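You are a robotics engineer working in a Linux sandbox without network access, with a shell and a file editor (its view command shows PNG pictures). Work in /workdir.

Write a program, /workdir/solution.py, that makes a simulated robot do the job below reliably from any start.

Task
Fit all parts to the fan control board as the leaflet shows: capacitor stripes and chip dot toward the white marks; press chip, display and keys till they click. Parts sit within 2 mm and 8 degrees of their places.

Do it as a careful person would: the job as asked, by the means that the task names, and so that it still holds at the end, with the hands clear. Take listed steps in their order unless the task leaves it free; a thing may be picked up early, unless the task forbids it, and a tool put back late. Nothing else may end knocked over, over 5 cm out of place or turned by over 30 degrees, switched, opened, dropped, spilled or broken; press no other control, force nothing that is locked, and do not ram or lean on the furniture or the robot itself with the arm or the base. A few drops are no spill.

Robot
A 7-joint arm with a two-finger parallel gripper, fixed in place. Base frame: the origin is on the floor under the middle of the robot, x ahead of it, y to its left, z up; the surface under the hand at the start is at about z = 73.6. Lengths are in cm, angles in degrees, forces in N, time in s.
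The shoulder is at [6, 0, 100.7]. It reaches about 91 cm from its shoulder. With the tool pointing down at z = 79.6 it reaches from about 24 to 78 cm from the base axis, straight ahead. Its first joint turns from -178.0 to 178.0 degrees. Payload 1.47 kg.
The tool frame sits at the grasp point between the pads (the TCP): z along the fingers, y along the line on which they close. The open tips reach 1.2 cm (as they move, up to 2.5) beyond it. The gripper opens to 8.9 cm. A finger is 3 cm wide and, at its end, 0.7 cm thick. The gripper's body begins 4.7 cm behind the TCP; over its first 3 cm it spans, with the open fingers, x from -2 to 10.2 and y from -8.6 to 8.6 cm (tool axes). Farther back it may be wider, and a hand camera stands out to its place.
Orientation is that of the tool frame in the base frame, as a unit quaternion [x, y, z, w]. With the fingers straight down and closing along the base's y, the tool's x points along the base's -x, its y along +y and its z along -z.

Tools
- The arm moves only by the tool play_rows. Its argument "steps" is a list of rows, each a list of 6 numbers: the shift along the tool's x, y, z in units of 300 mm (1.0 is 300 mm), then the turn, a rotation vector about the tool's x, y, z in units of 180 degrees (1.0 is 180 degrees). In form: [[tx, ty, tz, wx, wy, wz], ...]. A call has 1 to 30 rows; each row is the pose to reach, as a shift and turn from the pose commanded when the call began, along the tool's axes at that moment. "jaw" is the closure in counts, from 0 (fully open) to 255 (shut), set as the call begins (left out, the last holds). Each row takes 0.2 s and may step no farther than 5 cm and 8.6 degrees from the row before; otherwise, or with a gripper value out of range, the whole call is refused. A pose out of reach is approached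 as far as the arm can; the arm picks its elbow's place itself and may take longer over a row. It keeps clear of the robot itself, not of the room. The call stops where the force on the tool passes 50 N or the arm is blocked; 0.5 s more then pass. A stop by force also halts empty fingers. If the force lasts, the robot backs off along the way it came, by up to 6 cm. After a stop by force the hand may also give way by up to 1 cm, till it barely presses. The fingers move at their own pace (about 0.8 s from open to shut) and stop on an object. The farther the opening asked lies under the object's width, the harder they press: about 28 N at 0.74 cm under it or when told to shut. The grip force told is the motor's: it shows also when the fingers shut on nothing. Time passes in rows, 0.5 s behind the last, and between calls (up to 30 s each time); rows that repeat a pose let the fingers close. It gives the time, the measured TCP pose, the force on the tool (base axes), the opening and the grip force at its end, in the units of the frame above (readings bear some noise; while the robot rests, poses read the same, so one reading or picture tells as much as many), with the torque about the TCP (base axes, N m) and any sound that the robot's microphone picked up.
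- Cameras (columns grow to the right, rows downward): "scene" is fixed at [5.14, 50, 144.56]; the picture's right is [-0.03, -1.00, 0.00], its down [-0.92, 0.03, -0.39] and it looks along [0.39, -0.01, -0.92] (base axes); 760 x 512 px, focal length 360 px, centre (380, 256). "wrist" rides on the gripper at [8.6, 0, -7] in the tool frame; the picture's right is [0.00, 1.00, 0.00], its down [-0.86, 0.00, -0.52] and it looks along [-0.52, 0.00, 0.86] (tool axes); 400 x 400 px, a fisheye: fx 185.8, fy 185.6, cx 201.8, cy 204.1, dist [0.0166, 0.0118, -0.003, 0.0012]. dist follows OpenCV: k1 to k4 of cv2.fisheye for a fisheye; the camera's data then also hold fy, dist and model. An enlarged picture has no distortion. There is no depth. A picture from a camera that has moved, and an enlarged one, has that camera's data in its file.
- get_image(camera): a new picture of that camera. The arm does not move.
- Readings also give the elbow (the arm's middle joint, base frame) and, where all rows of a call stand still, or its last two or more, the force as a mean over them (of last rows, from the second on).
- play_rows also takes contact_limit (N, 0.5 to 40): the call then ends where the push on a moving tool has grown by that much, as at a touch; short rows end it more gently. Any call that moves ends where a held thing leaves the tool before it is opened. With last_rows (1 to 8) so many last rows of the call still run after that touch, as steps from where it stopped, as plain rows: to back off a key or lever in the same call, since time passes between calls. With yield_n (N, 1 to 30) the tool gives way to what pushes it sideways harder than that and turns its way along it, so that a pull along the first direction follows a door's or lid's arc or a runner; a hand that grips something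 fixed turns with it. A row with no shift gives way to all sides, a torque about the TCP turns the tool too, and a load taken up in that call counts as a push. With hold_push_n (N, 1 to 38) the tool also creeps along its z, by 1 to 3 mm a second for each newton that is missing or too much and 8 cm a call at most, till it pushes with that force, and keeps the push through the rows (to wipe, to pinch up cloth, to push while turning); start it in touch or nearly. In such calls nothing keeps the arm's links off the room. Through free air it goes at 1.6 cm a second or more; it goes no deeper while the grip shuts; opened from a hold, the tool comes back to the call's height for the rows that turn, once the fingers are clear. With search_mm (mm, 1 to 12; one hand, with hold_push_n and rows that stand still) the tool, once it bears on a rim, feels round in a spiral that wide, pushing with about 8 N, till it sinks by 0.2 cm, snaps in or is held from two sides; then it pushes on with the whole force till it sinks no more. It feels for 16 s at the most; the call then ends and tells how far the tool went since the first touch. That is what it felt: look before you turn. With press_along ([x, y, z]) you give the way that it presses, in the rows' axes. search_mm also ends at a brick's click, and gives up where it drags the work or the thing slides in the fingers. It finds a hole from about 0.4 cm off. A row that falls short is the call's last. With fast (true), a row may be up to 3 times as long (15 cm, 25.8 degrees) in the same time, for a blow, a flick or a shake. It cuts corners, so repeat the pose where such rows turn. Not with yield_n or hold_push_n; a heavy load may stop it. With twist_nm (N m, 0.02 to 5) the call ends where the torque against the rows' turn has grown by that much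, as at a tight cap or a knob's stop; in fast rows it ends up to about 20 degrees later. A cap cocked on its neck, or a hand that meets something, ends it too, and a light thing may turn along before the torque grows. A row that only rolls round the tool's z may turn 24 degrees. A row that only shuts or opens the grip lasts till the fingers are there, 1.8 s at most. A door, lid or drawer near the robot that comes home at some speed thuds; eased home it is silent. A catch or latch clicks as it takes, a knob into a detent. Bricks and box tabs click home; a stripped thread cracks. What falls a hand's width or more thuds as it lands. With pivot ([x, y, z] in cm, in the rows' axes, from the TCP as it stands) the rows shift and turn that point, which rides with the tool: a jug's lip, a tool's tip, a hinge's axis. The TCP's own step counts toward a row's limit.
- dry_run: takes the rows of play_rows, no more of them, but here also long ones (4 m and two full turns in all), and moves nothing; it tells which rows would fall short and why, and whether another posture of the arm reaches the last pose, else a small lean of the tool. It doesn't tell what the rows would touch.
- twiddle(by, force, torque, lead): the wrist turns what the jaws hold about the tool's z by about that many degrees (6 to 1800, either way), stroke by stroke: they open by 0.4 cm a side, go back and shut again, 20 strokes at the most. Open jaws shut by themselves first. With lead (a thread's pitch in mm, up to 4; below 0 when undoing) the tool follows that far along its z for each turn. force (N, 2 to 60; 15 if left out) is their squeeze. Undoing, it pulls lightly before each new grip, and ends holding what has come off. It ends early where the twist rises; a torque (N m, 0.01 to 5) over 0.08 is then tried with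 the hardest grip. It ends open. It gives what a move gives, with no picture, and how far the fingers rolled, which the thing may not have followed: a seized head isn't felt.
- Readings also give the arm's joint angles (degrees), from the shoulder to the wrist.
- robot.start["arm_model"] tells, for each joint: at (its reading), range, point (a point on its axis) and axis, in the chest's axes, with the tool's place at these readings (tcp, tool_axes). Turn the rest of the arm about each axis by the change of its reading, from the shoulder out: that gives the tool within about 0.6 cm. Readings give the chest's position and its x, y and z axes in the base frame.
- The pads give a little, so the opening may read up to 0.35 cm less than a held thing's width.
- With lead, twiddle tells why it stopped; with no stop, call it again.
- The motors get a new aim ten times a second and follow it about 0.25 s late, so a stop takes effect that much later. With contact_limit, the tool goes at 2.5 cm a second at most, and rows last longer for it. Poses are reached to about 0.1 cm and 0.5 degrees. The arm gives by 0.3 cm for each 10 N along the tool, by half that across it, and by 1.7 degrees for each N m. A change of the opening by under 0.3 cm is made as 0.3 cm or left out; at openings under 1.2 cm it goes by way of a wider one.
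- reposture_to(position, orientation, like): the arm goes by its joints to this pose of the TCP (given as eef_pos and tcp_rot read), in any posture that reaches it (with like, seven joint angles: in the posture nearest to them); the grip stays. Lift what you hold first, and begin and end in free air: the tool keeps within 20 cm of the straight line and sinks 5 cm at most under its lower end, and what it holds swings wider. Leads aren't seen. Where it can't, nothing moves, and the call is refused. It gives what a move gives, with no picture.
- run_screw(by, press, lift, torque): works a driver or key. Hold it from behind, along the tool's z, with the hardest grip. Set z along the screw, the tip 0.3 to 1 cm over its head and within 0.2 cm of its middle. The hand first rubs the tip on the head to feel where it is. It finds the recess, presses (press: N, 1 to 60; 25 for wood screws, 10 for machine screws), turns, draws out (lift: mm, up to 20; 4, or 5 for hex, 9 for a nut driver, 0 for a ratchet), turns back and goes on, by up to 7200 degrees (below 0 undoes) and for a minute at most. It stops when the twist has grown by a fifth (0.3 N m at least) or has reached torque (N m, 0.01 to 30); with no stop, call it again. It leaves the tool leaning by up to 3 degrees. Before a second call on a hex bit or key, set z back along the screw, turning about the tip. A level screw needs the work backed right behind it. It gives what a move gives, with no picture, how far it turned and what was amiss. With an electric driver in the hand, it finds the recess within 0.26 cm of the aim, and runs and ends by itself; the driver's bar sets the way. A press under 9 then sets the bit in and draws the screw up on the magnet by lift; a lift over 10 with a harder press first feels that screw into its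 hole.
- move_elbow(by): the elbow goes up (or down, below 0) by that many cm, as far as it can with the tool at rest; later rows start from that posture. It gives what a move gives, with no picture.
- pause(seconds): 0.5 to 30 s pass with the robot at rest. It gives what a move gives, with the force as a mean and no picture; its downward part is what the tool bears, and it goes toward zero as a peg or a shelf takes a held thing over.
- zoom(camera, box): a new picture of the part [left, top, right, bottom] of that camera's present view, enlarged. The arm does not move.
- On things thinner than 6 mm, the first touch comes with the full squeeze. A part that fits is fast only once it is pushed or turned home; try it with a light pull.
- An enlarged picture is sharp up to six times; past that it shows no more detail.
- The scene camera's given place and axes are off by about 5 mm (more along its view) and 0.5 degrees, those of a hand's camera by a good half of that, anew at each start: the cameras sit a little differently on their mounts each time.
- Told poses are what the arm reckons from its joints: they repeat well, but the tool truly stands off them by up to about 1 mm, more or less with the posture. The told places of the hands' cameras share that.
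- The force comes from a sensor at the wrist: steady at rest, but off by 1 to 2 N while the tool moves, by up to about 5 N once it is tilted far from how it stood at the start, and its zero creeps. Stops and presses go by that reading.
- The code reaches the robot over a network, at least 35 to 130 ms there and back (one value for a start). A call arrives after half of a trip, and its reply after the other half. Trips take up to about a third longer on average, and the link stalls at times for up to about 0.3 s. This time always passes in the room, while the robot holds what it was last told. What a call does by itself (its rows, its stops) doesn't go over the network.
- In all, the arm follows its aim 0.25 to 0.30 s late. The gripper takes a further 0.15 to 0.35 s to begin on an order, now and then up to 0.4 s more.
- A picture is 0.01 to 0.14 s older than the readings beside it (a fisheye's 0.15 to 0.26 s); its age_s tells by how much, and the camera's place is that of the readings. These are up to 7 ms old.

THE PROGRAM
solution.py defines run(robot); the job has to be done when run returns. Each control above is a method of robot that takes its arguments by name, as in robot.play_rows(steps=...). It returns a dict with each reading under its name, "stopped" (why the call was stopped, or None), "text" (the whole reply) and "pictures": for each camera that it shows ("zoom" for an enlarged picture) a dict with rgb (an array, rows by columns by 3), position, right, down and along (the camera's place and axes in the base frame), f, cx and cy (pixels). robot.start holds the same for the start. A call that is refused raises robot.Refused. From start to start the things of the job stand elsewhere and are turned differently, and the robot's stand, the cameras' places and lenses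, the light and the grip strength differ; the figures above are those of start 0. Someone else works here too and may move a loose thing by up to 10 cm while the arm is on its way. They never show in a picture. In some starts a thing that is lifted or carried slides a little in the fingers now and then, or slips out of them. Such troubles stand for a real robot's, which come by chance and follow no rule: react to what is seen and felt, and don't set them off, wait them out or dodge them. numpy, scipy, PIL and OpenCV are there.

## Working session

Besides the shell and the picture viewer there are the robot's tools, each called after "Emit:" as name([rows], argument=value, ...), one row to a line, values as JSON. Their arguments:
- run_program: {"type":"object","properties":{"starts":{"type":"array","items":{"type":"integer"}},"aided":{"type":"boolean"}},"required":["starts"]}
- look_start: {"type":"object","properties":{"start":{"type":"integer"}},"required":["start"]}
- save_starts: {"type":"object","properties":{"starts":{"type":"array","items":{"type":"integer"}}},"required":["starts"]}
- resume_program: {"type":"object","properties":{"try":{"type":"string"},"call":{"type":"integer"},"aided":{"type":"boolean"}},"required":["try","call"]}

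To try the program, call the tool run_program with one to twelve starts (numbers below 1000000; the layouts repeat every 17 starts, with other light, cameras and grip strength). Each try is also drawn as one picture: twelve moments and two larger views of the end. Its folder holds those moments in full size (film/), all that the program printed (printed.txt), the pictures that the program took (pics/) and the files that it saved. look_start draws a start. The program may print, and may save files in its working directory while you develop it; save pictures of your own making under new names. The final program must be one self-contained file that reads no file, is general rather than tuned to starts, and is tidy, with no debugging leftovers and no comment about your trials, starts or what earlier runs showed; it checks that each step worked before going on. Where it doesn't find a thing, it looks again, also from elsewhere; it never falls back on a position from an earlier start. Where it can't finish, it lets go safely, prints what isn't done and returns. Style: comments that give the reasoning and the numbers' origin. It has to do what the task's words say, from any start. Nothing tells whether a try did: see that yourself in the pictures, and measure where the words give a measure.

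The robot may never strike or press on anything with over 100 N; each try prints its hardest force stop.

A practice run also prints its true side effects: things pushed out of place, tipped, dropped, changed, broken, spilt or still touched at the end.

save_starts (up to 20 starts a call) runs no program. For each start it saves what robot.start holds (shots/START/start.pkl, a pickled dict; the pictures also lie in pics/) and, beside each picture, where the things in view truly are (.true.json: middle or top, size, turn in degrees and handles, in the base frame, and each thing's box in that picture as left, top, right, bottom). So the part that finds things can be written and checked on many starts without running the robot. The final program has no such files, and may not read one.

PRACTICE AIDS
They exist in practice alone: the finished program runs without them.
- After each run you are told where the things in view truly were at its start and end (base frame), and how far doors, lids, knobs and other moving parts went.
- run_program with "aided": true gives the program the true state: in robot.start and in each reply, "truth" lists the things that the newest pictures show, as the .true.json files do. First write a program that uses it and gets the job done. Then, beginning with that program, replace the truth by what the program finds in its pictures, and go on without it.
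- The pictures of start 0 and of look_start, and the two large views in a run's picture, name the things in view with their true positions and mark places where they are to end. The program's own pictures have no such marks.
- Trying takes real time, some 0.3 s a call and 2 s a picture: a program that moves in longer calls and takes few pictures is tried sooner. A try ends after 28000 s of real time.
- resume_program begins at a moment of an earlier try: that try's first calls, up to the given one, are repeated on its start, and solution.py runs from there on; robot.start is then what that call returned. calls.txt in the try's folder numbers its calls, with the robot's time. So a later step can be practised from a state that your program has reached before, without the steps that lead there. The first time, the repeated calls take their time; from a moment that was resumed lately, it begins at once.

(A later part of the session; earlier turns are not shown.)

View /workdir/v/a.png

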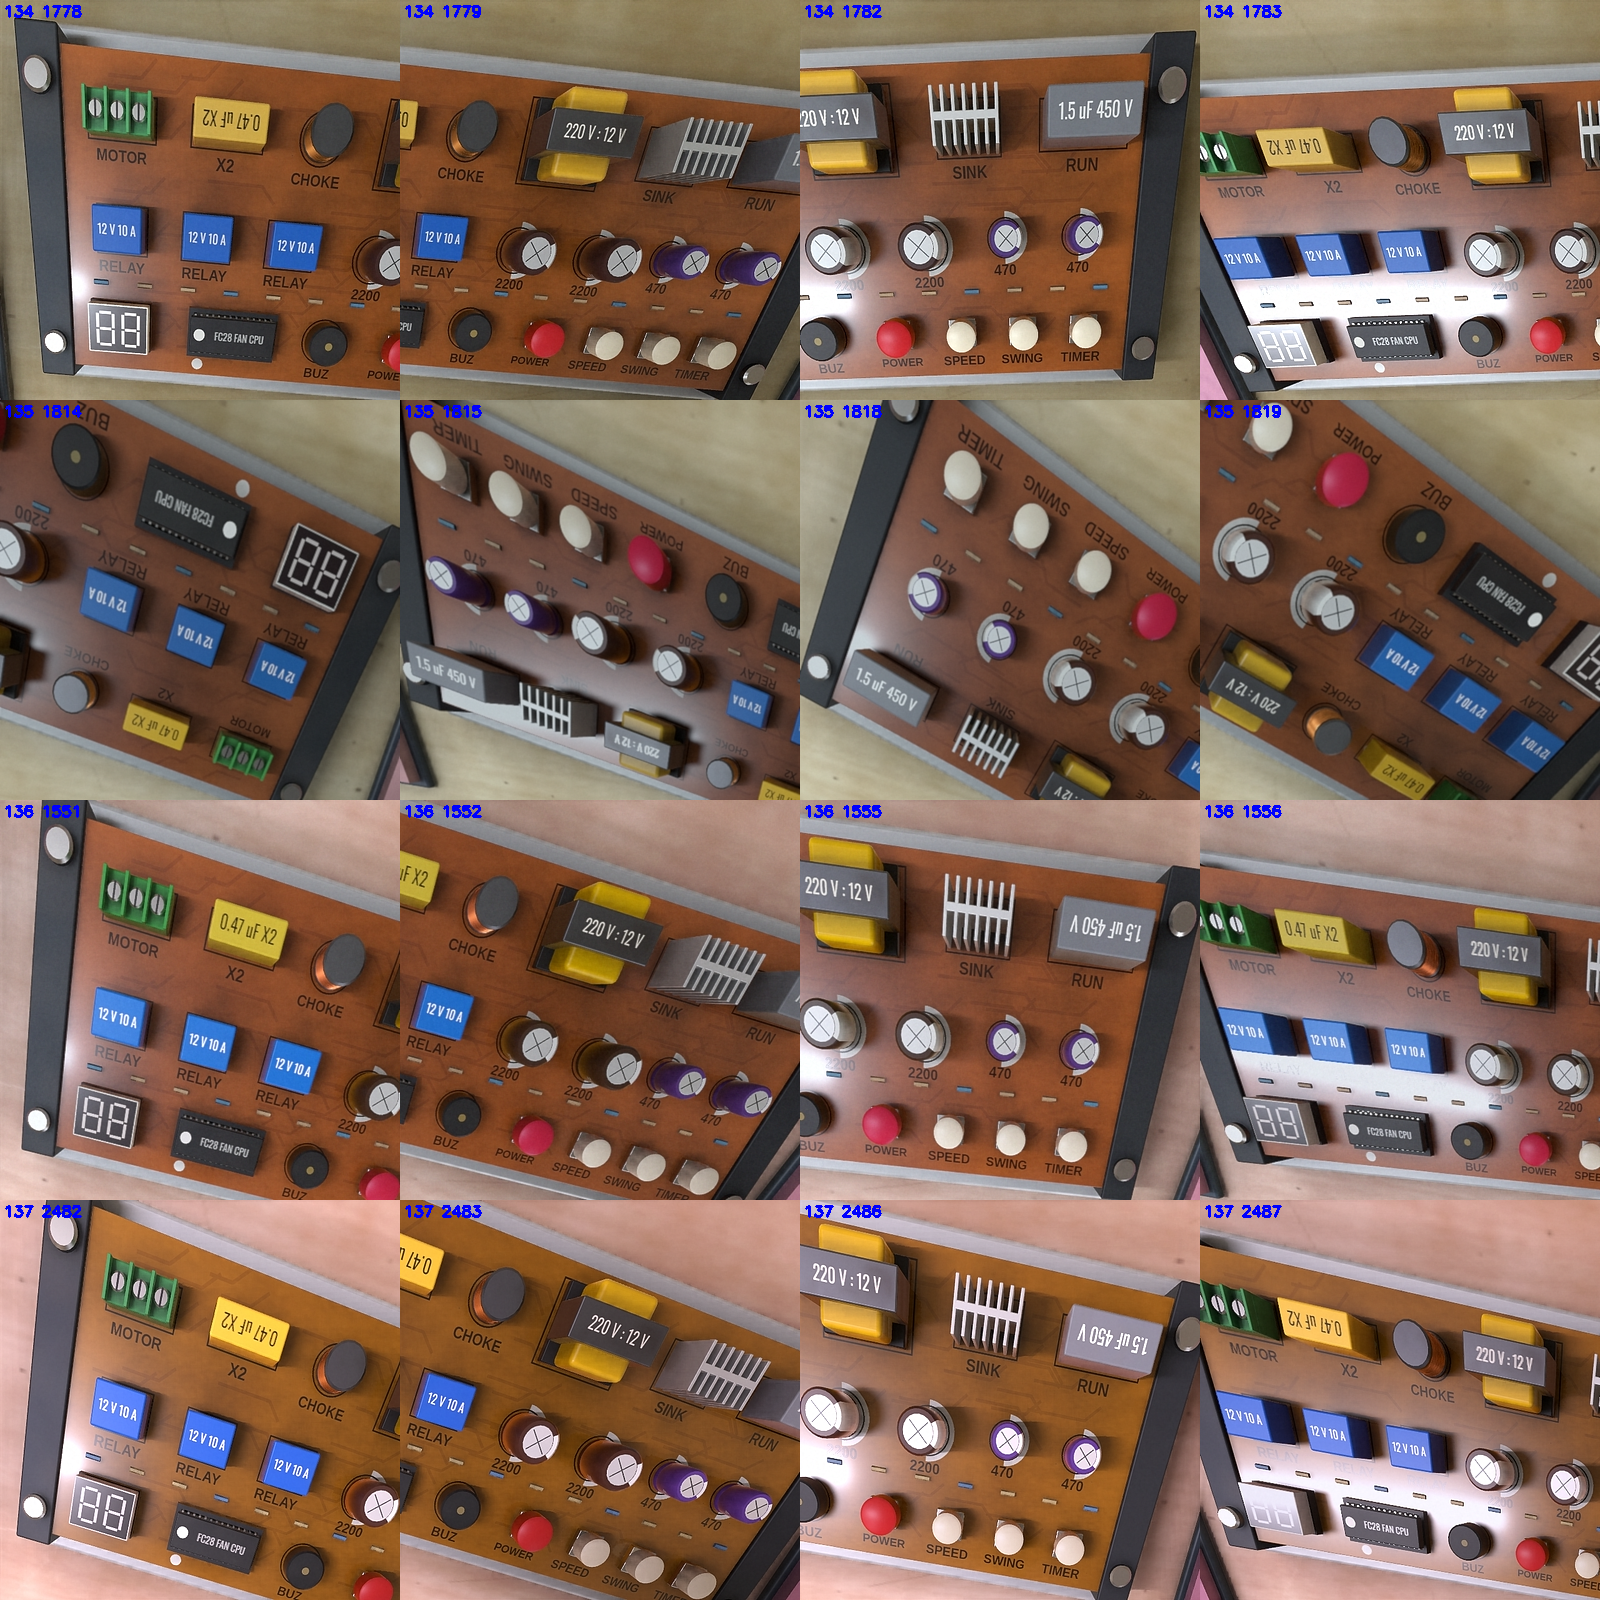

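View /workdir/v/b.png

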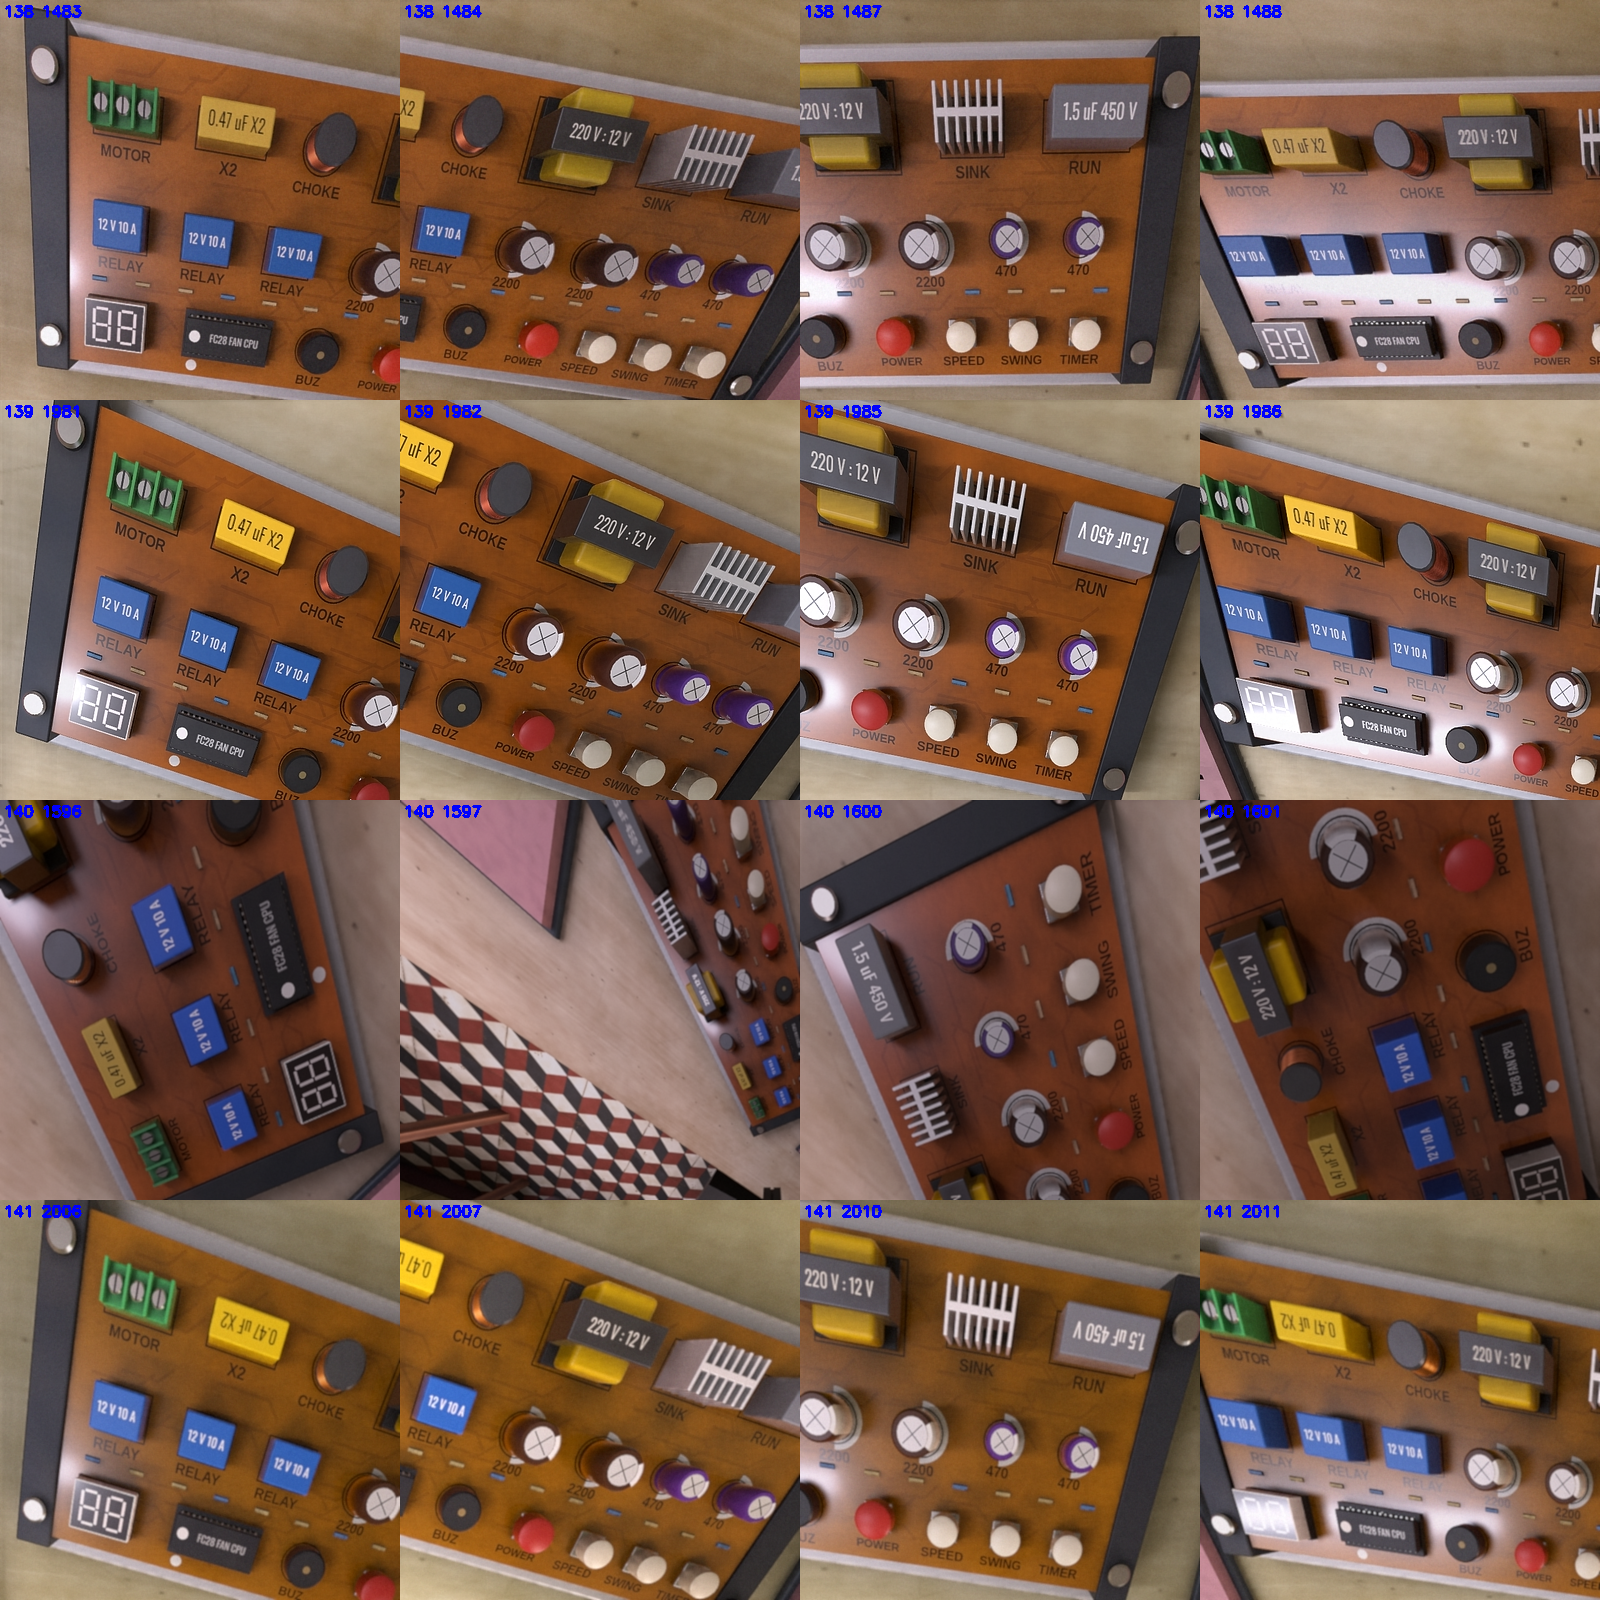

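View /workdir/v/c.png

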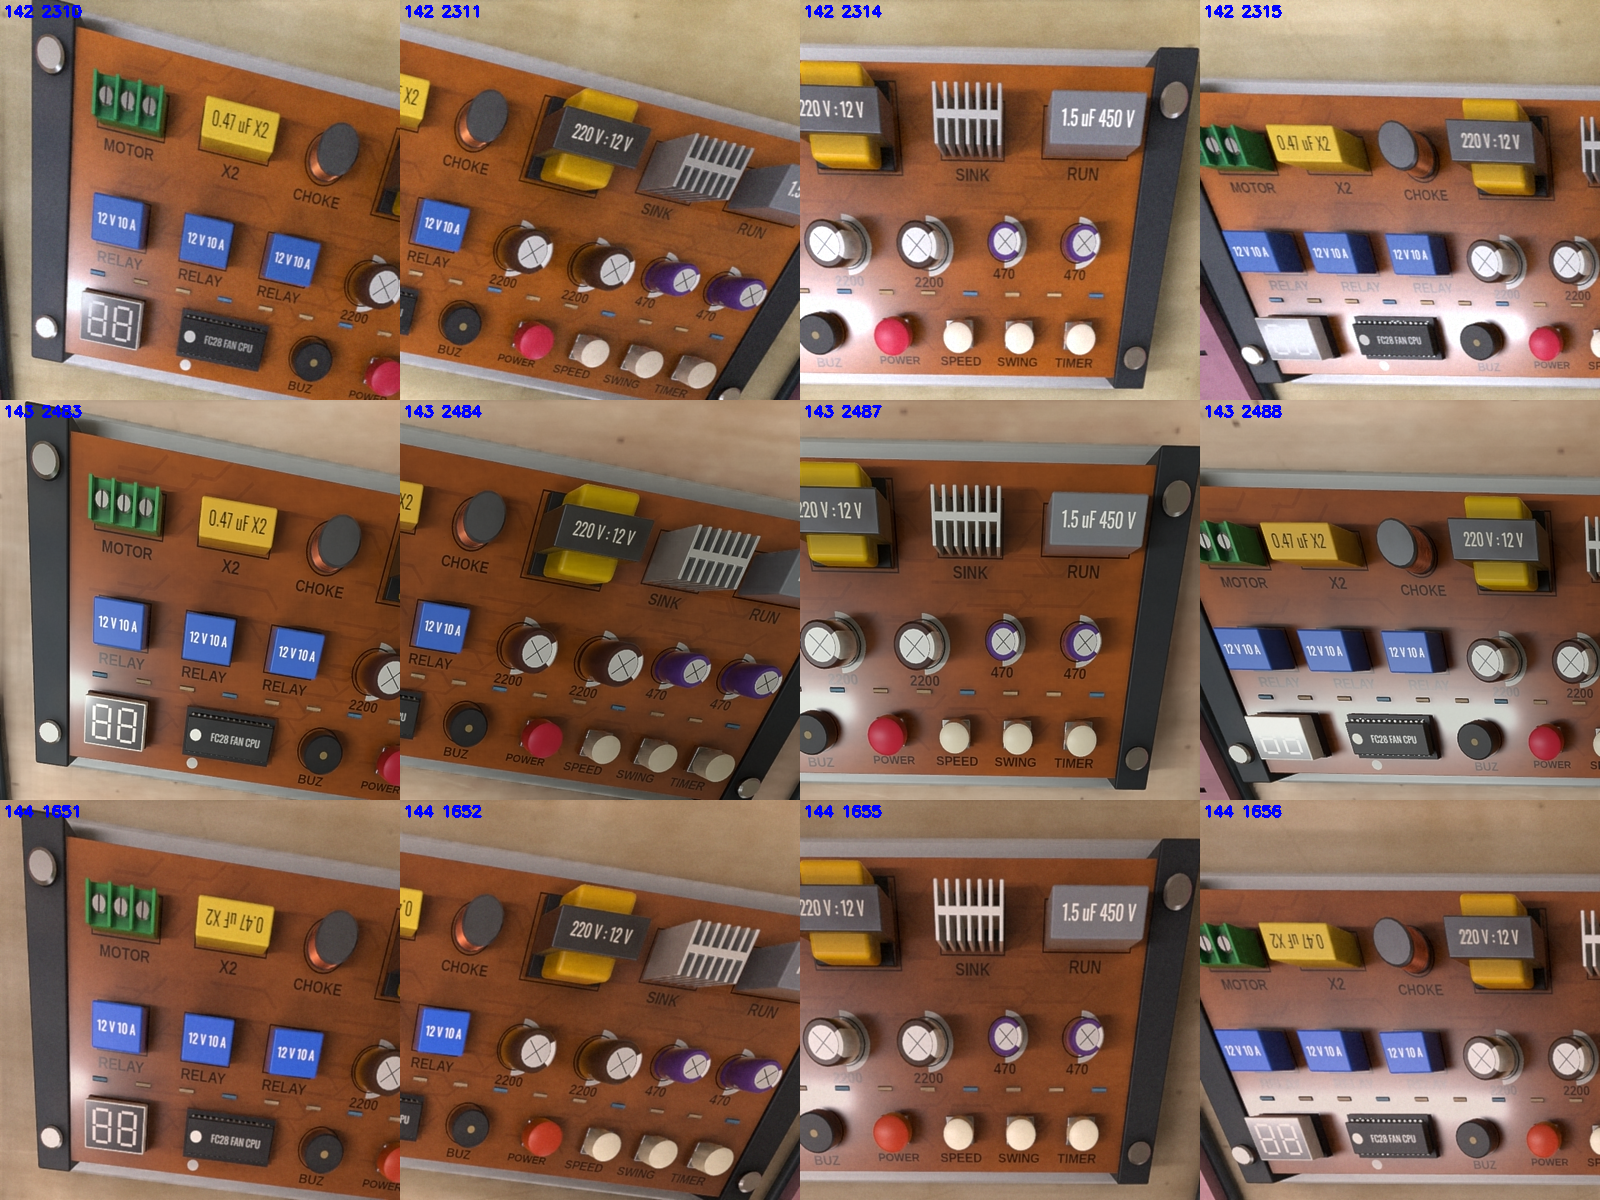

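```bash
cd /workdir && cat src/85_handler.py && ls -t | head -40 && ls dev && ls v | head -80 && ls runs | awk -F_start '{ if ($2%17==11) print }'
```

```text
# ---------------------------------------------------------------------------
# Picking up and setting down
# ---------------------------------------------------------------------------

SQUEEZE = 0.75  # the opening is asked this far under the part's width, which gives about 20 N


def above(tool, height):
    """The tool drawn up along its pads, so that the fingers keep clear of the part between them."""
    return pose(sliding_axes(tool)[:, 2] * height) @ tool


def fit_held(shape, X, views, axes, forced):
    """The pose of a part between the pads, from a picture and the pose that it had before.

    One picture tells little of distance and tilt, so each change has to be paid for with
    edges that it explains. A carried part may sink a little; only a forced one turns much.
    """
    middle = apply(X, shape.middle)
    poses = [refine(shape, X, views, [0.1, 0.1, 0.003, 0.1, 0.1, 0.5],
                    rot(swing(UP, middle - views[0].eye)))]
    poses += [refine(shape, pose(axes[:, 2] * z) @ X, views, [0.03, 0.05, 0.15, 0.3, 1, 0.3], axes)
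              for z in (0, -0.25, -0.5)]
    poses += [refine(shape, pose(middle + axes @ [x, 0, z], rot(axes[:, 1] * turn)) @ pose(-middle) @ X,
                     views, [0.15, 0.03, 0.15, 0.5, 8, 0.5], axes, reach=0.15)
              for x, z, turn in product((-0.3, 0, 0.3), (-0.3, 0, 0.3), (-15, 0, 15))]
    marks = [edge_marks(shape, Y, views) for Y in poses]
    most = max(1, *(lengths.sum() for _, lengths in marks))
    merits = [(support - 0.3) @ lengths / most - 0.03 * (Y is not poses[0])
              - np.abs((apply(Y, shape.middle) - middle) @ axes) @ [0.25, 0, 0.07]
              - norm(rotvec(Y @ inv(X))) / (400 if forced else 130)
              for Y, (support, lengths) in zip(poses, marks)]
    return poses[np.argmax(merits)]


class Handler:
    """Takes a part, keeps track of how it sits in the fingers, and lets it go."""

    def __init__(self, lookout):
        self.lookout, self.arm, self.eyes = lookout, lookout.arm, lookout.eyes
        self.shape = self.grip = None  # of the held part
        self.picks = []                # the tool's poses each time that this part was picked up
        self.stuck = []                # where parts would not come out of the foam
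        self.slipped = False           # a part has left the fingers by itself
        self.last_held = {}            # for a shape: the pose in which it last left the fingers

    @property
    def world(self):
        return self.lookout.world

    @property
    def load_pose(self):
        return self.arm.tool @ inv(self.grip.tool)

    def opening(self, tool, width, bodies):
        """The widest of a few openings for which the fingers have room to spare."""
        needed = min(CLEARANCE, finger_gap(bodies, tool, width + 2 * PLAY)) - 0.05
        plays = [p for p in (0.8, 0.55) if all(finger_gap(bodies, tool, width + 2 * q) > needed
                                               for q in (0.6, p + 0.2))]
        return width + 2 * max(plays, default=PLAY)

    def lower(self, tool, pace=2.5):
        if not self.arm.move(tool, pace=pace, contact_limit=6):
            raise Trouble(f"stopped on the way down ({self.arm.stopped})")

    def confirm(self, thing):
        """Checks that a part still lies in front of the fingers, and corrects its place."""
        shape, others = thing.shape, self.world.bodies()
        views = [self.eyes.look(thing.centre, shape.radius + 1)]
        X = refine(shape, thing.pose, views, [0.15, 0.15, 0.01, 0.01, 0.01, 3], others=others)
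        if rate(shape, X, views, others) < 0.8 * LIKELY and edge_support(shape, X, views, others) < SURE:
            raise Trouble("it is not where it was seen")
        thing.pose = X

    def grasp(self, thing, grip, squeeze=SQUEEZE):
        arm, bodies = self.arm, self.world.bodies(berth=BERTH)
        opening = self.opening(thing.pose @ grip.tool, grip.width, bodies)
        self.picks.append(thing.pose @ grip.tool)
        arm.set_width(opening)
        self.lookout.go(above(self.picks[-1], HOVER))
        self.confirm(thing)
        tool = self.picks[-1] = thing.pose @ grip.tool
        arm.zero = arm.force
        self.lower(above(tool, 2.5))
        self.lower(above(tool, 0.4))
        arm.move(tool, pace=0.15, contact_limit=3)
        if arm.bearing > 1.5:  # fingers that shut while they bear on the ground jam against it
            arm.ease()
        arm.set_width(grip.width - squeeze)
        if abs(arm.width - grip.width) > 0.4:
            arm.set_width(opening)
            raise Trouble("the fingers missed it")
        self.shape, self.grip = thing.shape, grip._replace(width=arm.width)
        # The fingers centre the part; along the pads it stays where it lay.
        offset = apply(inv(tool), arm.tool[:3, 3]) * [1, 0, 1]
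        self.note_load(arm.tool @ pose(-offset) @ inv(grip.tool))

    def draw_out(self, pad):
        """Lifts the held part's pins out of the foam.

        Beside a slit they stick, and the pad (2.4 N, half that by its edge) comes along. It is
        then set back, and all that it may have shifted has to be found anew.
        """
        arm = self.arm
        for height in (0.7, 1.4):
            arm.shift(0.7 * UP, pace=0.3)
            arm.settle()
            if arm.bearing < -0.8:
                arm.shift(-height * UP, pace=0.3, contact_limit=4)
                self.stuck.append(self.load_pose[:3, 3])
                self.let_go()
                self.world.forget(pad[:3, 3], 18)
                raise Setback("it sticks in the foam")

    def pry(self, turn):
        """Tips the held part over, bearing on the pad with 10 N. Held flat, it has to follow."""
        arm = self.arm
        for angle in [0] + [turn / 11] * 11:
            if arm.width > self.grip.width - 0.25:
                give = pose(GIVE * (arm.force - arm.zero - 10 * UP))
                arm.move(give @ tipped(arm.tool, arm.width, angle))
        arm.ease()

    def sweep(self, tool, way):
        """Pushes a part along the ground, too gently to move anything else far."""
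        self.arm.set_width(0)
        self.lookout.go(raised(tool, HOVER))
        self.lower(raised(tool, 1.5))
        self.lower(tool, pace=0.3)
        self.arm.shift(way, pace=0.3, contact_limit=3)
        self.world.forget(tool[:3, 3] + way / 2, norm(way) / 2 + 2)
        self.lookout.expect_at(self.arm.tip + 2 * unit(way))
        self.arm.shift(HOVER * UP)

    def pick_up(self, thing, place, elsewhere):
        """Lifts a part; gives the pose to set it down in, or None if it can go to its place."""
        planner = Planner(self.world, thing, place, self.picks)
        stuck = planner.pad is not None and any(norm(thing.centre - spot) < 2.5 for spot in self.stuck)
        if stuck:
            grip, turn = planner.lever()
            rest = planner.parking(grip)
            self.grasp(thing, grip, squeeze=grip.width)
            self.pry(turn)
        else:
            try:
                grip, rest = planner.haul() if elsewhere else planner.plan()
            except Cornered:
                self.sweep(*planner.stroke())
                raise
            self.grasp(thing, grip)
        if planner.pad is not None:
            self.draw_out(planner.pad)
        self.lift(forced=stuck)
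        return rest

    def lift(self, forced=False):
        arm = self.arm
        arm.shift(UP, pace=0.3, rest=0)
        arm.shift(UP * (self.picks[-1][2, 3] + HOVER - arm.tool[2, 3]))
        self.look_at_load(forced)

    def note_load(self, X):
        self.grip = self.grip._replace(tool=inv(X) @ self.arm.tool)
        self.arm.load = apply(inv(self.grip.tool), self.shape.shell(0.6))

    def note_empty(self):
        self.last_held[self.shape] = self.load_pose
        self.shape, self.arm.load = None, np.zeros((0, 3))

    def holding(self):
        """Empty fingers go on shutting, and their force dies away."""
        self.arm.settle()
        if self.shape and (self.arm.grip_force < 3 or self.arm.width < 0.3):
            self.note_empty()
            self.slipped = True
            self.lookout.expect_at(self.arm.tip)
        return self.shape is not None

    def empty_hand(self):
        """What slips may lodge between the knuckles, so the hand is opened where the part came from.

        It goes low, unless the part has likely fallen back there.
        """
        arm, tool = self.arm, self.picks[-1]
        self.slipped, near = False, norm((arm.tool - tool)[:2, 3]) < 6
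        if not near:
            self.lookout.go(raised(tool, HOVER))
            arm.move(raised(tool, 0.7), pace=0.2, contact_limit=3)
        arm.set_width(self.grip.width + 2 * PLAY)
        if not near:
            self.world.patches.append(self.world.patch_around(arm.tool[:3, 3], 2.8))
            arm.shift(HOVER * UP)

    def look_at_load(self, forced=False):
        """Measures how the held part sits; it may have slid or turned between the pads."""
        if not self.holding():
            raise Trouble("it slipped out of the fingers")
        shape, X = self.shape, self.load_pose
        views = [self.eyes.look(apply(X, shape.middle), shape.radius + 1)]
        self.note_load(fit_held(shape, X, views, sliding_axes(self.arm.tool), forced))

    def let_go(self):
        """Opens as far as there is room and draws the fingers out."""
        arm = self.arm
        self.lookout.expect_at(apply(self.load_pose, self.shape.middle), axis=self.load_pose[:3, 2])
        self.note_empty()
        arm.set_width(self.opening(arm.tool, arm.width, self.world.bodies(berth=BERTH)))
        arm.shift(sliding_axes(arm.tool)[:, 2] * HOVER, pace=1.5)

    def release_at(self, tool):
        """Lowers the held part toward a tool pose till it touches, and lets it go."""
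        if self.arm.move(raised(tool, 0.7), contact_limit=4):
            self.arm.touch(-2.7 * UP, 2.5)
        self.let_go()

    def set_down(self, X):
        self.lookout.go(raised(X @ self.grip.tool, HOVER))
        self.look_at_load()
        self.release_at(X @ self.grip.tool)

    def put_back(self):
        """Returns the held part to where it came from; failing that, to what lies below."""
        try:
            self.lookout.go(raised(self.picks[-1], HOVER))
            self.release_at(self.picks[-1])
        except Trouble:
            self.arm.shift(-40 * UP, contact_limit=3)
            self.let_go()
dev
runs
solution_v9.py
src_v9
solution.py
src_v8
src_v7
solution_v6.py
src_v6
src_v5
src_v4
src
src_v3
src_v2
src_v1
build.py
v
shots
summ.py
pics
start0
a1.py
a10.py
a11.py
a12.py
a13.py
a2.py
a3.py
a4.py
a5.py
a6.py
a7.py
a8.py
a9.py
ba.py
base0.py
base1.py
base2.py
c102.pk
c103.pk
c106.pk
c112.pk
cal0.py
cal14.pk
cal9.pk
cal9b.pk
col.pk
common.py
dims.py
dims2.py
e1.py
e10.py
e11.py
e12.py
e13.py
e14.py
e2.py
e3.py
e4.py
e5.py
e8.py
e9.py
ed.py
fail_11_8.pk
fail_20_13.pk
fail_23_17.pk
fail_25_1.pk
fail_25_2.pk
fail_32_17.pk
fail_33_16.pk
fail_37_17.pk
fail_5_6.pk
g1.py
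g10.py
g11.py
g12.py
g13.py
g14.py
g2.py
g3.py
g4.py
g5.py
g6.py
g7.py
g8.py
g9.py
h1.pk
h1.py
h2.pk
h2.py
h3.py
hook.py
id0.pk
id1.pk
k1.py
k2.py
last.py
lg
lg.sh
lint.py
mont.py
nogrip.pk
p1.py
p2.py
p3.py
p4.py
p5.py
p6.py
p7.py
p7.txt
p8.py
p8.txt
pl.sh
poses.pk
q1.py
q2.py
q3.py
q4.py
q5.py
q6.py
q7.py
q8.py
r1.py
r10.py
r11.py
r2.py
r3.py
r4.py
r5.py
r6.py
r7.py
r8.py
r9.py
replay.py
res.py
s1.py
s2.py
s3.py
sh.py
src_old
t1.py
t10.py
t11.py
t12.py
t2.py
t3.py
t3b.py
t4.py
t5.py
t6.py
t7.pk
t7.py
t8.py
t9.py
tr.sh
u1.py
u2.py
u3.py
u4.py
u5.py
u6.pk
u6.py
u7.py
u8.py
x1.py
x2.py
x3.py
x4.py
x5.py
x6.py
z.py
a.png
b.png
c.png
m0.jpg
m1.jpg
m2.jpg
012_start11
014_start28
025_start11
026_start11
026_start28
027_start11
027_start28
028_start11
028_start28
028_start45
028_start62
028_start79
028_start96
029_start45
030_start11
030_start28
030_start45
031_start11
031_start45
032_start11
032_start28
033_start11
033_start28
033_start45
033_start62
033_start79
033_start96
034_start11
034_start28
040_start113
```

```bash
cd /workdir && cat src/82_grips.py
```

```text
# ---------------------------------------------------------------------------
# Choosing grips. A lying part is taken with the hand leaning one way and stood up with it
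# leaning the other way; where no grip suits both ends, the part is set down in between.
# ---------------------------------------------------------------------------

PLAY = 0.35        # least room between an open finger and the part
CLEARANCE = 0.13   # least room between a finger and anything else
BERTH = 0.25       # and this much more around fitted parts, which tilt at a touch
HOVER = 5.0        # height from which the hand goes straight down
STEEPEST_LEAN = 66  # beyond this the wrist meets the table
TRANSFER = 2.0     # cost of picking a part up once more
LEVER_TURN = 44    # tipped this far over its own rim, a part has its pins out of the foam
# These parts are too squat to be turned far between fingers 3 cm wide. They are let go at the
# first tilt, past their balance, and tip on to the second. The third angle tells which side
# is down: flat parts go over an end, where their balance is steepest (82 and 72 degrees).
TIPPING = {**dict.fromkeys((WHITE_KEY, RED_KEY, BUZZER), [(25, 0, 0), (110, 90, 0)]),
           CHIP: [(70, 0, side) for side in (90, 270)] + [(25, 0, side) for side in (0, 180)],
           DISPLAY: [(55, 0, side) for side in (90, 270)] + [(25, 0, side) for side in (0, 180)]}
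Grip = namedtuple("Grip", "cost tool width")  # tool: its pose in the part's frame
# A pose of the part, and for each grip direction how deep the fingers can go and at what cost.
Place = namedtuple("Place", "pose depths costs")


@lru_cache(maxsize=4)
class Grips:
    """All ways to pinch a shape: directions x offsets across the fingers x depths of the tips.

    Offsets and depths count from the part's middle.
    """

    OFFSETS, DEPTHS = np.arange(-1.2, 1.21, 0.3), np.arange(-1.2, 1.31, 0.05)

    def __init__(self, shape, roll):
        """roll: the direction of the first closing axis, which is free on a round part."""
        self.shape = shape
        points = shape.shell(0.25) - shape.middle
        frames = [leaning(roll + 90 + a) for a in range(0, 180, 15 if shape.round else 90)]
        rows = []
        for frame in frames + [turns(2, roll) @ turns(0, 90)] * bool(shape.foot == 0):
            axes, along = frame @ turns(1, np.arange(0, 360, 5)), points @ frame[:, 1]
            width, contacts = np.ptp(along), points[along > along.max() - 0.04]
            if shape.round and frame[2, 1] < 0.5:
                width = 2 * shape.half[0]
                contacts = grid([0], [0], np.linspace(-0.5, 0.5, 12) * shape.height)
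            rows.append((axes, self.hold_costs(contacts, axes), np.full(len(axes), width)))
        self.axes, self.costs, self.widths = map(np.concatenate, zip(*rows))
        self.least = np.minimum.accumulate(self.costs, axis=2)

    def hold_costs(self, contacts, axes):
        """A deep bite keeps the part from slipping out, a wide contact keeps it from turning."""
        across, deep = ((contacts @ axes[..., k].T)[..., None, None] for k in (0, 2))
        insets = np.minimum(np.float32(FINGER_WIDTH / 2 - np.abs(across - self.OFFSETS[:, None])),
                            np.float32(self.DEPTHS - deep)) - PAD_SETBACK
        shares = np.clip(insets / 0.15 + 0.5, 1e-6, 1)
        means = np.tensordot(shares / shares.sum(0), np.c_[contacts, (contacts ** 2).sum(1)], (0, 0))
        spread = np.sqrt(np.abs(means[..., 3] - (means[..., :3] ** 2).sum(-1)))
        off_centre = np.einsum("nkdi,ni->nkd", means[..., :3], axes[..., 0]) - self.OFFSETS[:, None]
        bite = insets.max(0)
        costs = (0.1 / np.clip(bite, 0.01, 0.9) ** 2 + 0.3 / (np.minimum(spread, 0.7) + 0.1)
                 + 0.2 * off_centre ** 2 + 0.1 * self.DEPTHS)
        return np.where(bite > 0.13, costs, np.inf)

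    def place(self, X, floor, bodies=None, easy_lean=65):
        """How deep the fingers can go with the part at X; a lean of easy_lean costs one."""
        middle, axes = apply(X, self.shape.middle), X[:3, :3] @ self.axes
        lean = angle_between(axes[..., 2], -UP)
        x, y, z = axes[:, 2].T[..., None]
        outer = self.widths[:, None] / 2 + PLAY + FINGER_END
        room = (middle[2] - floor - CLEARANCE + x * self.OFFSETS
                - np.abs(x) * FINGER_WIDTH / 2 - np.abs(y) * outer)
        able = (lean < STEEPEST_LEAN) & (np.abs(y[:, 0]) < 0.55)
        depths = np.where(able[:, None], room / np.maximum(-z, 0.1), -9)
        if bodies:
            # Grid points just inside the bodies stand for them, each as a ball that fills them.
            points = grid(spaced(4.5, 0.25), spaced(4.5, 0.25), np.arange(0.12, 4.5, 0.25))
            points[:, 2] += floor - middle[2]
            inside = -bodies.distance(points + middle, 0.5)
            shell = (inside > 0) & (inside < 0.26)
            points, margin = points[shell], inside[shell] + CLEARANCE
            for n in np.flatnonzero(able):
                across, out, deep = (points @ axes[n]).T
                out = np.abs(out) - self.widths[n] / 2
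                # The finger grows thicker 1.7 and 3.6 cm behind its tip.
                behind = np.select([out < -margin] + [out < PLAY + t + margin for t in (0.7, 1.15, 2.4)],
                                   [99, 0, 1.7, 3.6], 99)
                hit = np.abs(across - self.OFFSETS[:, None]) < FINGER_WIDTH / 2 + margin
                limits = np.where(hit, deep + behind - margin, 9).min(1, initial=9)
                depths[n] = np.minimum(depths[n], limits)
        return Place(X, depths, (lean / easy_lean) ** 2 + 4 * y[:, 0] ** 2)

    def between(self, a, b):
        """The grips that the fingers have room for at both places, cheapest first."""
        last = np.searchsorted(self.DEPTHS, np.minimum(a.depths, b.depths)) - 1
        costs = np.take_along_axis(self.least, last[..., None], 2)[..., 0]
        costs = np.where(last < 0, np.inf, costs + (a.costs + b.costs)[:, None])
        for n in np.argsort(costs.min(1))[:np.isfinite(costs).any(1).sum()]:
            k, width = costs[n].argmin(), self.widths[n]
            depth = self.DEPTHS[self.costs[n, k, :last[n, k] + 1].argmin()]
            tool = (pose(self.shape.middle, self.axes[n])
                    @ pose([self.OFFSETS[k], 0, depth - tip_reach(width)]))
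            for side in (0, 180):
                yield Grip(costs[n, k], tool @ spin(side), width)


def effort(tool, width, bodies, margin=0.15):
    """The strain of working at a tool pose and above it; infinite if the arm can't.

    Plans keep a margin, which small errors may use up later.
    """
    total, joints = 0.0, None
    for T in (raised(tool, HOVER), tool):
        joints, strain = best_posture(T, like=joints)
        if strain > 3.5 - 8 * margin:
            return np.inf
        gap = body_gap(bodies, T, width + 2 * PLAY, joints)
        if gap < 0.25 + margin or any(finger_gap(bodies, T, width + play) < margin - 0.2
                                      for play in (0, 2 * PLAY)):
            return np.inf
        total += 0.4 * strain + 0.2 / gap
    return total


def sliding_axes(tool):
    """Level along the pads, across them, and upward along them."""
    y = tool[:3, 1]
    z = unit(UP - y * y[2])
    return np.c_[np.cross(y, z), y, z]


def tipped(tool, width, angle):
    """The tool tipped sideways over a finger's lowest corner; toward its y if above zero."""
    corners = apply(tool, grid([-FINGER_WIDTH / 2, FINGER_WIDTH / 2],
                               [np.sign(angle) * (width / 2 + FINGER_END)], [tip_reach(width)]))
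    corner = corners[corners[:, 2].argmin()]
    return pose(corner, rot(-angle * sliding_axes(tool)[:, 0])) @ pose(-corner) @ tool


class Planner:
    """Plans the next move of one loose part toward its seat."""

    def __init__(self, world, thing, seat, tried=()):
        """tried: the tool's poses at earlier picks of this part."""
        self.world, self.thing, self.tried = world, thing, tried
        self.bodies, self.pad = world.bodies(berth=BERTH), world.foam_under(thing)
        self.floor = world.floor(thing.centre)[0] if self.pad is None else self.pad[2, 3] + FOAM_HEIGHT
        # The height of the ground was felt, so it is known better than that of what lies on it.
        gap = apply(thing.pose, thing.shape.shell(0.25))[:, 2].min() - self.floor
        if abs(gap) < 0.15:
            thing.pose = raised(thing.pose, -gap)
        shape, X = thing.shape, thing.pose
        roll = round(heading(X[2]) + 90) if shape.round and abs(X[2, 2]) < 0.98 else 0
        self.grips = Grips(shape, roll)
        self.seats = [world.board @ pose(seat) @ spin(a) for a in range(0, 360, shape.period or 90)]
        steady = 25 if shape is CHIP else 9.5  # on its side, the chip falls over its own legs
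        # A drum lies on any line of its side; those under a closing axis are the useful ones.
        self.rests = [X @ spin(heading(X[2]) - 15 * round(heading(X[2]) / 15) - roll)
                      if shape.round and abs(X[2, 2]) < 0.1 else X
                      for X, upset in shape.rests if upset > steady or shape.round]
        if shape in CLICKING and X[2, 2] > -0.9:  # these gain nothing by being laid on their backs
            self.rests = [X for X in self.rests if X[2, 2] > -0.9]
        self.releases = list(self.rests)

        def tilted(angle, side):
            axes = turns(0, -angle) @ turns(2, side - roll)
            return pose(-UP * (shape.shell(0.25) @ axes[2]).min(), axes)

        for release, rest, side in TIPPING.get(shape, ()):
            self.releases.append(tilted(release, side))
            self.rests.append(tilted(rest, side))

    def effort(self, tool, width):
        """What has been tried before costs extra, so that a failure is not simply repeated."""
        repeats = sum(norm((tool - T)[:3, 3]) < 1.5 and norm(rotvec(tool @ inv(T))) < 12
                      for T in self.tried)
        return effort(tool, width, self.bodies) + 1.5 * repeats

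    def best_grip(self, a, b, fixed):
        """The best grip between two places; the arm is only tried at the fixed ones."""
        best = Grip(np.inf, None, None)
        ground = Bodies([(pose(), TABLE.hull)])
        for grip in self.grips.between(a, b):
            if grip.cost + 0.2 >= best.cost:
                break
            cost = grip.cost
            for place in (a, b):
                tool = place.pose @ grip.tool
                if any(place is other for other in fixed):
                    cost += self.effort(tool, grip.width) if cost < best.cost else 0
                elif ground.distance(apply(tool, hand_points(4.0)[1])).min() < 0.8:
                    cost = np.inf
            best = min(best, grip._replace(cost=cost), key=lambda entry: entry.cost)
        return best

    def plan(self):
        """The grip to take, and the pose to set the part down in (None: it goes to its seat).

        Flat parts can only be turned over if they are let go a little above the table.
        """
        drops = (0.0, 0.7, 1.2, 2.4) if self.tried else (0.0, 0.7)
        plans = [plan for plan in map(self.search, drops) if plan]
        return min(plans, key=lambda plan: plan[0])[1:] if plans else self.haul()

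    def search(self, drop):
        """The cheapest way, with up to two stops: its cost, first grip and first stop."""
        thing, grips = self.thing, self.grips
        # The tips may graze the foam, which gives half as much bite again on a chip.
        on_foam = abs(self.floor - self.world.table[2, 3] - FOAM_HEIGHT) < 0.01
        start = grips.place(thing.pose, self.floor - 0.1 * on_foam, self.bodies)
        lift = 0.1 * (thing.shape in CLICKING)  # these are let go before they are home
        fixed = [start] + [grips.place(raised(X, lift), self.world.board[2, 3], self.bodies, 38)
                           for X in self.seats]
        sources = fixed + [grips.place(X, 0.0) for X in self.rests]
        places = fixed + [grips.place(raised(X, drop), 0.0) for X in self.releases]
        first_rest = len(fixed)

        def toll(i, j):
            """Moves that may lead nowhere are not tried for long: putting a part down as it lay,
            or a drum rolled, which tends to roll back."""
            a, b = sources[i].pose[2, :3], places[j].pose[2, :3]
            if angle_between(a, b) < 10:
                return TRANSFER + (j >= first_rest) * len(self.tried) ** 2
            rolled = thing.shape.round and np.hypot(a[2], b[2]) < 0.1
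            return TRANSFER + rolled * (1 + 2 * len(self.tried))

        @lru_cache(maxsize=None)
        def hoped(i, j):
            return next(grips.between(sources[i], places[j]), Grip(np.inf, None, None)).cost

        @lru_cache(maxsize=None)
        def proven(i, j):
            return self.best_grip(sources[i], places[j], fixed)

        # Best first: a way is costed by the fingers alone, and by the arm only once it leads.
        queue = [(0.0, False, (0,))]
        for _ in range(400):
            if not queue:
                break
            cost, checked, way = heappop(queue)
            legs = list(zip(way, way[1:]))
            if np.isinf(cost):
                break
            if not 0 < way[-1] < first_rest:
                for j in range(1 if legs or thing.roll_known else first_rest,
                               len(places) if len(legs) < 2 else first_rest):
                    heappush(queue, (cost + toll(way[-1], j) + hoped(way[-1], j), False, (*way, j)))
            elif not checked:
                heappush(queue, (sum(toll(*leg) + proven(*leg).cost for leg in legs), True, way))
            elif len(legs) == 1:
                return cost, proven(*legs[0]), None
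            else:
                release, rest = places[way[1]].pose, sources[way[1]].pose
                first, second = proven(*legs[0]), proven(*legs[1])
                second = second._replace(tool=inv(release) @ rest @ second.tool)
                target = self.stage(release, [first, second])
                if target is not None:
                    return cost + 4 * drop, first, target
        return None

    def pinches(self):
        """Grips with level jaws on whatever faces, edges or rims lie opposite each other."""
        thing = self.thing
        shape, room = thing.shape, thing.centre[2] - self.floor - CLEARANCE
        points = shape.shell(0.12)
        on_pin, points = points[:, 2] < -0.1, apply(thing.pose, points) - thing.centre
        first = heading(thing.pose[:3, np.abs(thing.pose[2, :3]).argmin()])
        for azimuth, lean, offset, short in product(
                first + np.arange(0, 360, 10), range(0, 51, 5), Grips.OFFSETS, (0, 0.3, 0.6)):
            axes = leaning(azimuth, lean)
            x, _, z = axes[2]
            depth = (room + x * (offset - FINGER_WIDTH / 2)) / -z - short
            across, out, deep = (points @ axes).T
            inset = np.minimum(FINGER_WIDTH / 2 - np.abs(across - offset), depth - deep)
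            low, high = out[inset > -0.15].min(initial=0), out[inset > -0.15].max(initial=0)
            a, b = ((np.abs(out - end) < 0.03) & (inset > 0.25) for end in (low, high))
            if a.any() and b.any() and high - low > 1:
                skew = np.hypot(across[a, None] - across[b], deep[a, None] - deep[b]).min()
                cost = (10 * skew / (high - low) + 0.4 / min(inset[a].max(), inset[b].max())
                        + 0.5 * abs(across[a | b].mean()) + on_pin[a | b].any() + (lean / 65) ** 2)
                tool = (inv(thing.pose) @ pose(thing.centre, axes)
                        @ pose([offset, (low + high) / 2, depth - tip_reach(high - low)]))
                yield from (Grip(cost, tool @ spin(side), high - low) for side in (0, 180))

    def haul(self):
        """A part too far out or too hemmed in is first fetched, as it lies, to an open spot."""
        thing, best = self.thing, Grip(7.0, None, None)
        for grip in sorted(self.pinches(), key=lambda entry: entry.cost):
            if grip.cost < best.cost:
                tool = thing.pose @ grip.tool
                tight = finger_gap(self.bodies, tool, grip.width + 2 * PLAY) < CLEARANCE / 2
                cost = grip.cost + self.effort(tool, grip.width) + 3 * tight
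                best = min(best, grip._replace(cost=cost), key=lambda entry: entry.cost)
        return best, self.parking(best)

    def parking(self, grip):
        """An open spot for the part, as it lies, that the arm can serve with a grip."""
        X = self.thing.pose
        lowest = apply(X, self.thing.shape.shell(0.25))[:, 2].min()
        target = self.stage(raised(X, -lowest), [grip]) if grip.width else None
        if target is None:
            raise Cornered("no grip suits it")
        return target

    def escapes(self, walls):
        """In each direction, the way along the ground that best frees the part, and its cost."""
        thing = self.thing
        around = self.world.patch_around(thing.centre, 3.5).cells[::7]
        around[:, 2] = self.floor + 0.3

        def cost(way):
            """The share of the ground around it that is built on or past an edge, and the length."""
            return np.mean(np.abs(self.bodies.distance(around + way) - 0.3) > 0.05) + 0.02 * norm(way)

        for step in ring(heading(self.world.board[:3, 0]) + np.arange(0, 360, 10)):
            ways = list(takewhile(lambda way: buried(thing.shape, pose(way) @ thing.pose, walls) < 0.05,
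                                  np.outer(range(1, 12), step)))
            if len(ways) > 2:
                way = min(ways[2:], key=cost)
                yield way, cost(way)

    def stroke(self):
        """For a cornered part: a pose of the shut fingers behind it, and a way to push it out.

        Loose parts in its way are pushed aside.
        """
        thing, best = self.thing, (np.inf, None, None)
        walls = Bodies(self.world.furniture() + self.world.seated(berth=BERTH))
        points = apply(thing.pose, thing.shape.shell(0.25)) - thing.centre
        # At the greater height the tips pass over the rims of the pads and of the board's holder.
        for (way, cost), height, aside, twist in product(
                sorted(self.escapes(walls), key=lambda entry: entry[1]), (0.2, 0.58),
                (0, -0.2, 0.2, -0.45, 0.45), (90, 270, 0, 180)):
            cost += 0.1 * abs(aside)
            if cost < best[0]:
                back = (points @ -unit(way)).max() + (FINGER_END if twist % 180 else FINGER_WIDTH / 2)
                tool = (pose([*thing.centre[:2], self.floor + height], leaning(heading(way)))
                        @ pose([-back - 0.2, aside, -tip_reach(0)]) @ spin(twist))
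                tools = [pose(share * way) @ tool for share in np.linspace(0, 1, 5)]
                gap = min(finger_gap(self.bodies, tool, 0), *(finger_gap(walls, T, 0) for T in tools))
                cost += 2 * max(CLEARANCE - gap, 0)
                if cost < best[0] and all(effort(T, -2 * PLAY, walls, 0.05) < np.inf for T in tools):
                    best = (cost, tool, way)
        if best[0] > 1.2:
            raise Trouble("the fingers can neither grip it nor push it clear")
        return best[1:]

    def lever(self):
        """For a part that sticks in the foam: a grip with the tips on the foam, and the angle by
        which the hand has room to tip it over.

        Tipped along the slits and toward the middle of the pad, it moves the pad least.
        """
        shape, X, pad = self.thing.shape, self.thing.pose, self.pad
        best = (np.inf, None, 0)
        for yaw, lean, twist, side in product(range(0, 360, 15 if shape.round else 90),
                                              (0, 5, 10, 20), (0, 180), (-1, 1)):
            axes = leaning(heading((pad if shape.round else X)[:3, 0]) + yaw, lean)
            width = np.ptp(apply(X, shape.shell(0.25)) @ axes[:, 1])
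            # A leaning finger bites deepest next to its lower corner.
            tool = (pose([*self.thing.centre[:2], self.floor + 0.5 * axes[2, 0]], axes)
                    @ pose([min(lean, 1), 0, -tip_reach(width)]) @ spin(twist))
            way = side * tool[:3, 1]
            cost = lean / 4 + 3 * abs(way @ pad[:3, 1]) + 0.1 * way @ (X - pad)[:3, 3]
            for angle in np.array([1, 0, 0.5]) * side * LEVER_TURN:
                if cost < best[0]:
                    cost += self.effort(raised(tipped(tool, width, angle), 0.3), width)
            best = min(best, (cost, Grip(cost, inv(X) @ tool, width), side * LEVER_TURN),
                       key=lambda entry: entry[0])
        if np.isinf(best[0]):
            raise Trouble("it sticks in the foam, and there is no room to lever it out")
        return best[1:]

    @cached_property
    def free_spots(self):
        """Open places on the table, well within reach and away from its edge, best first."""
        world = self.world
        spots = table_plan(world, 2.0)[3:-3, 3:-3].reshape(-1, 3)
        reach = norm((spots - SHOULDER)[:, :2], axis=1)
        spots = spots[(reach > 36) & (reach < 66)]
        above = Bodies(world.furniture()[1:] + world.loose())
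        room = above.distance(spots + 0.3 * UP, 8.0)
        merit = room - 0.08 * norm(spots - self.thing.centre, axis=1) - 99 * (room < 3.5)
        found = []
        while len(found) < 10 and merit.max() > -50:
            found.append(spots[merit.argmax()])
            merit[norm(spots - found[-1], axis=1) < 6] = -99
        return found

    def stage(self, rest, grips):
        """A pose on the table, in the given rest, at which the arm can work with all the grips."""
        best = (np.inf, None)
        for rank, spot in enumerate(self.free_spots):
            for yaw in range(0, 360, 20):
                X = spin(yaw) @ rest
                X[:3, 3] += spot - apply(X, self.thing.shape.middle) * [1, 1, 0]
                cost = 0.1 * rank
                for grip in grips:
                    cost += effort(X @ grip.tool, grip.width + 1, self.bodies) if cost < best[0] else 0
                best = min(best, (cost, X), key=lambda entry: entry[0])
            if best[0] < 0.1 * rank + 0.5 * len(grips):
                break
        return best[1]
```

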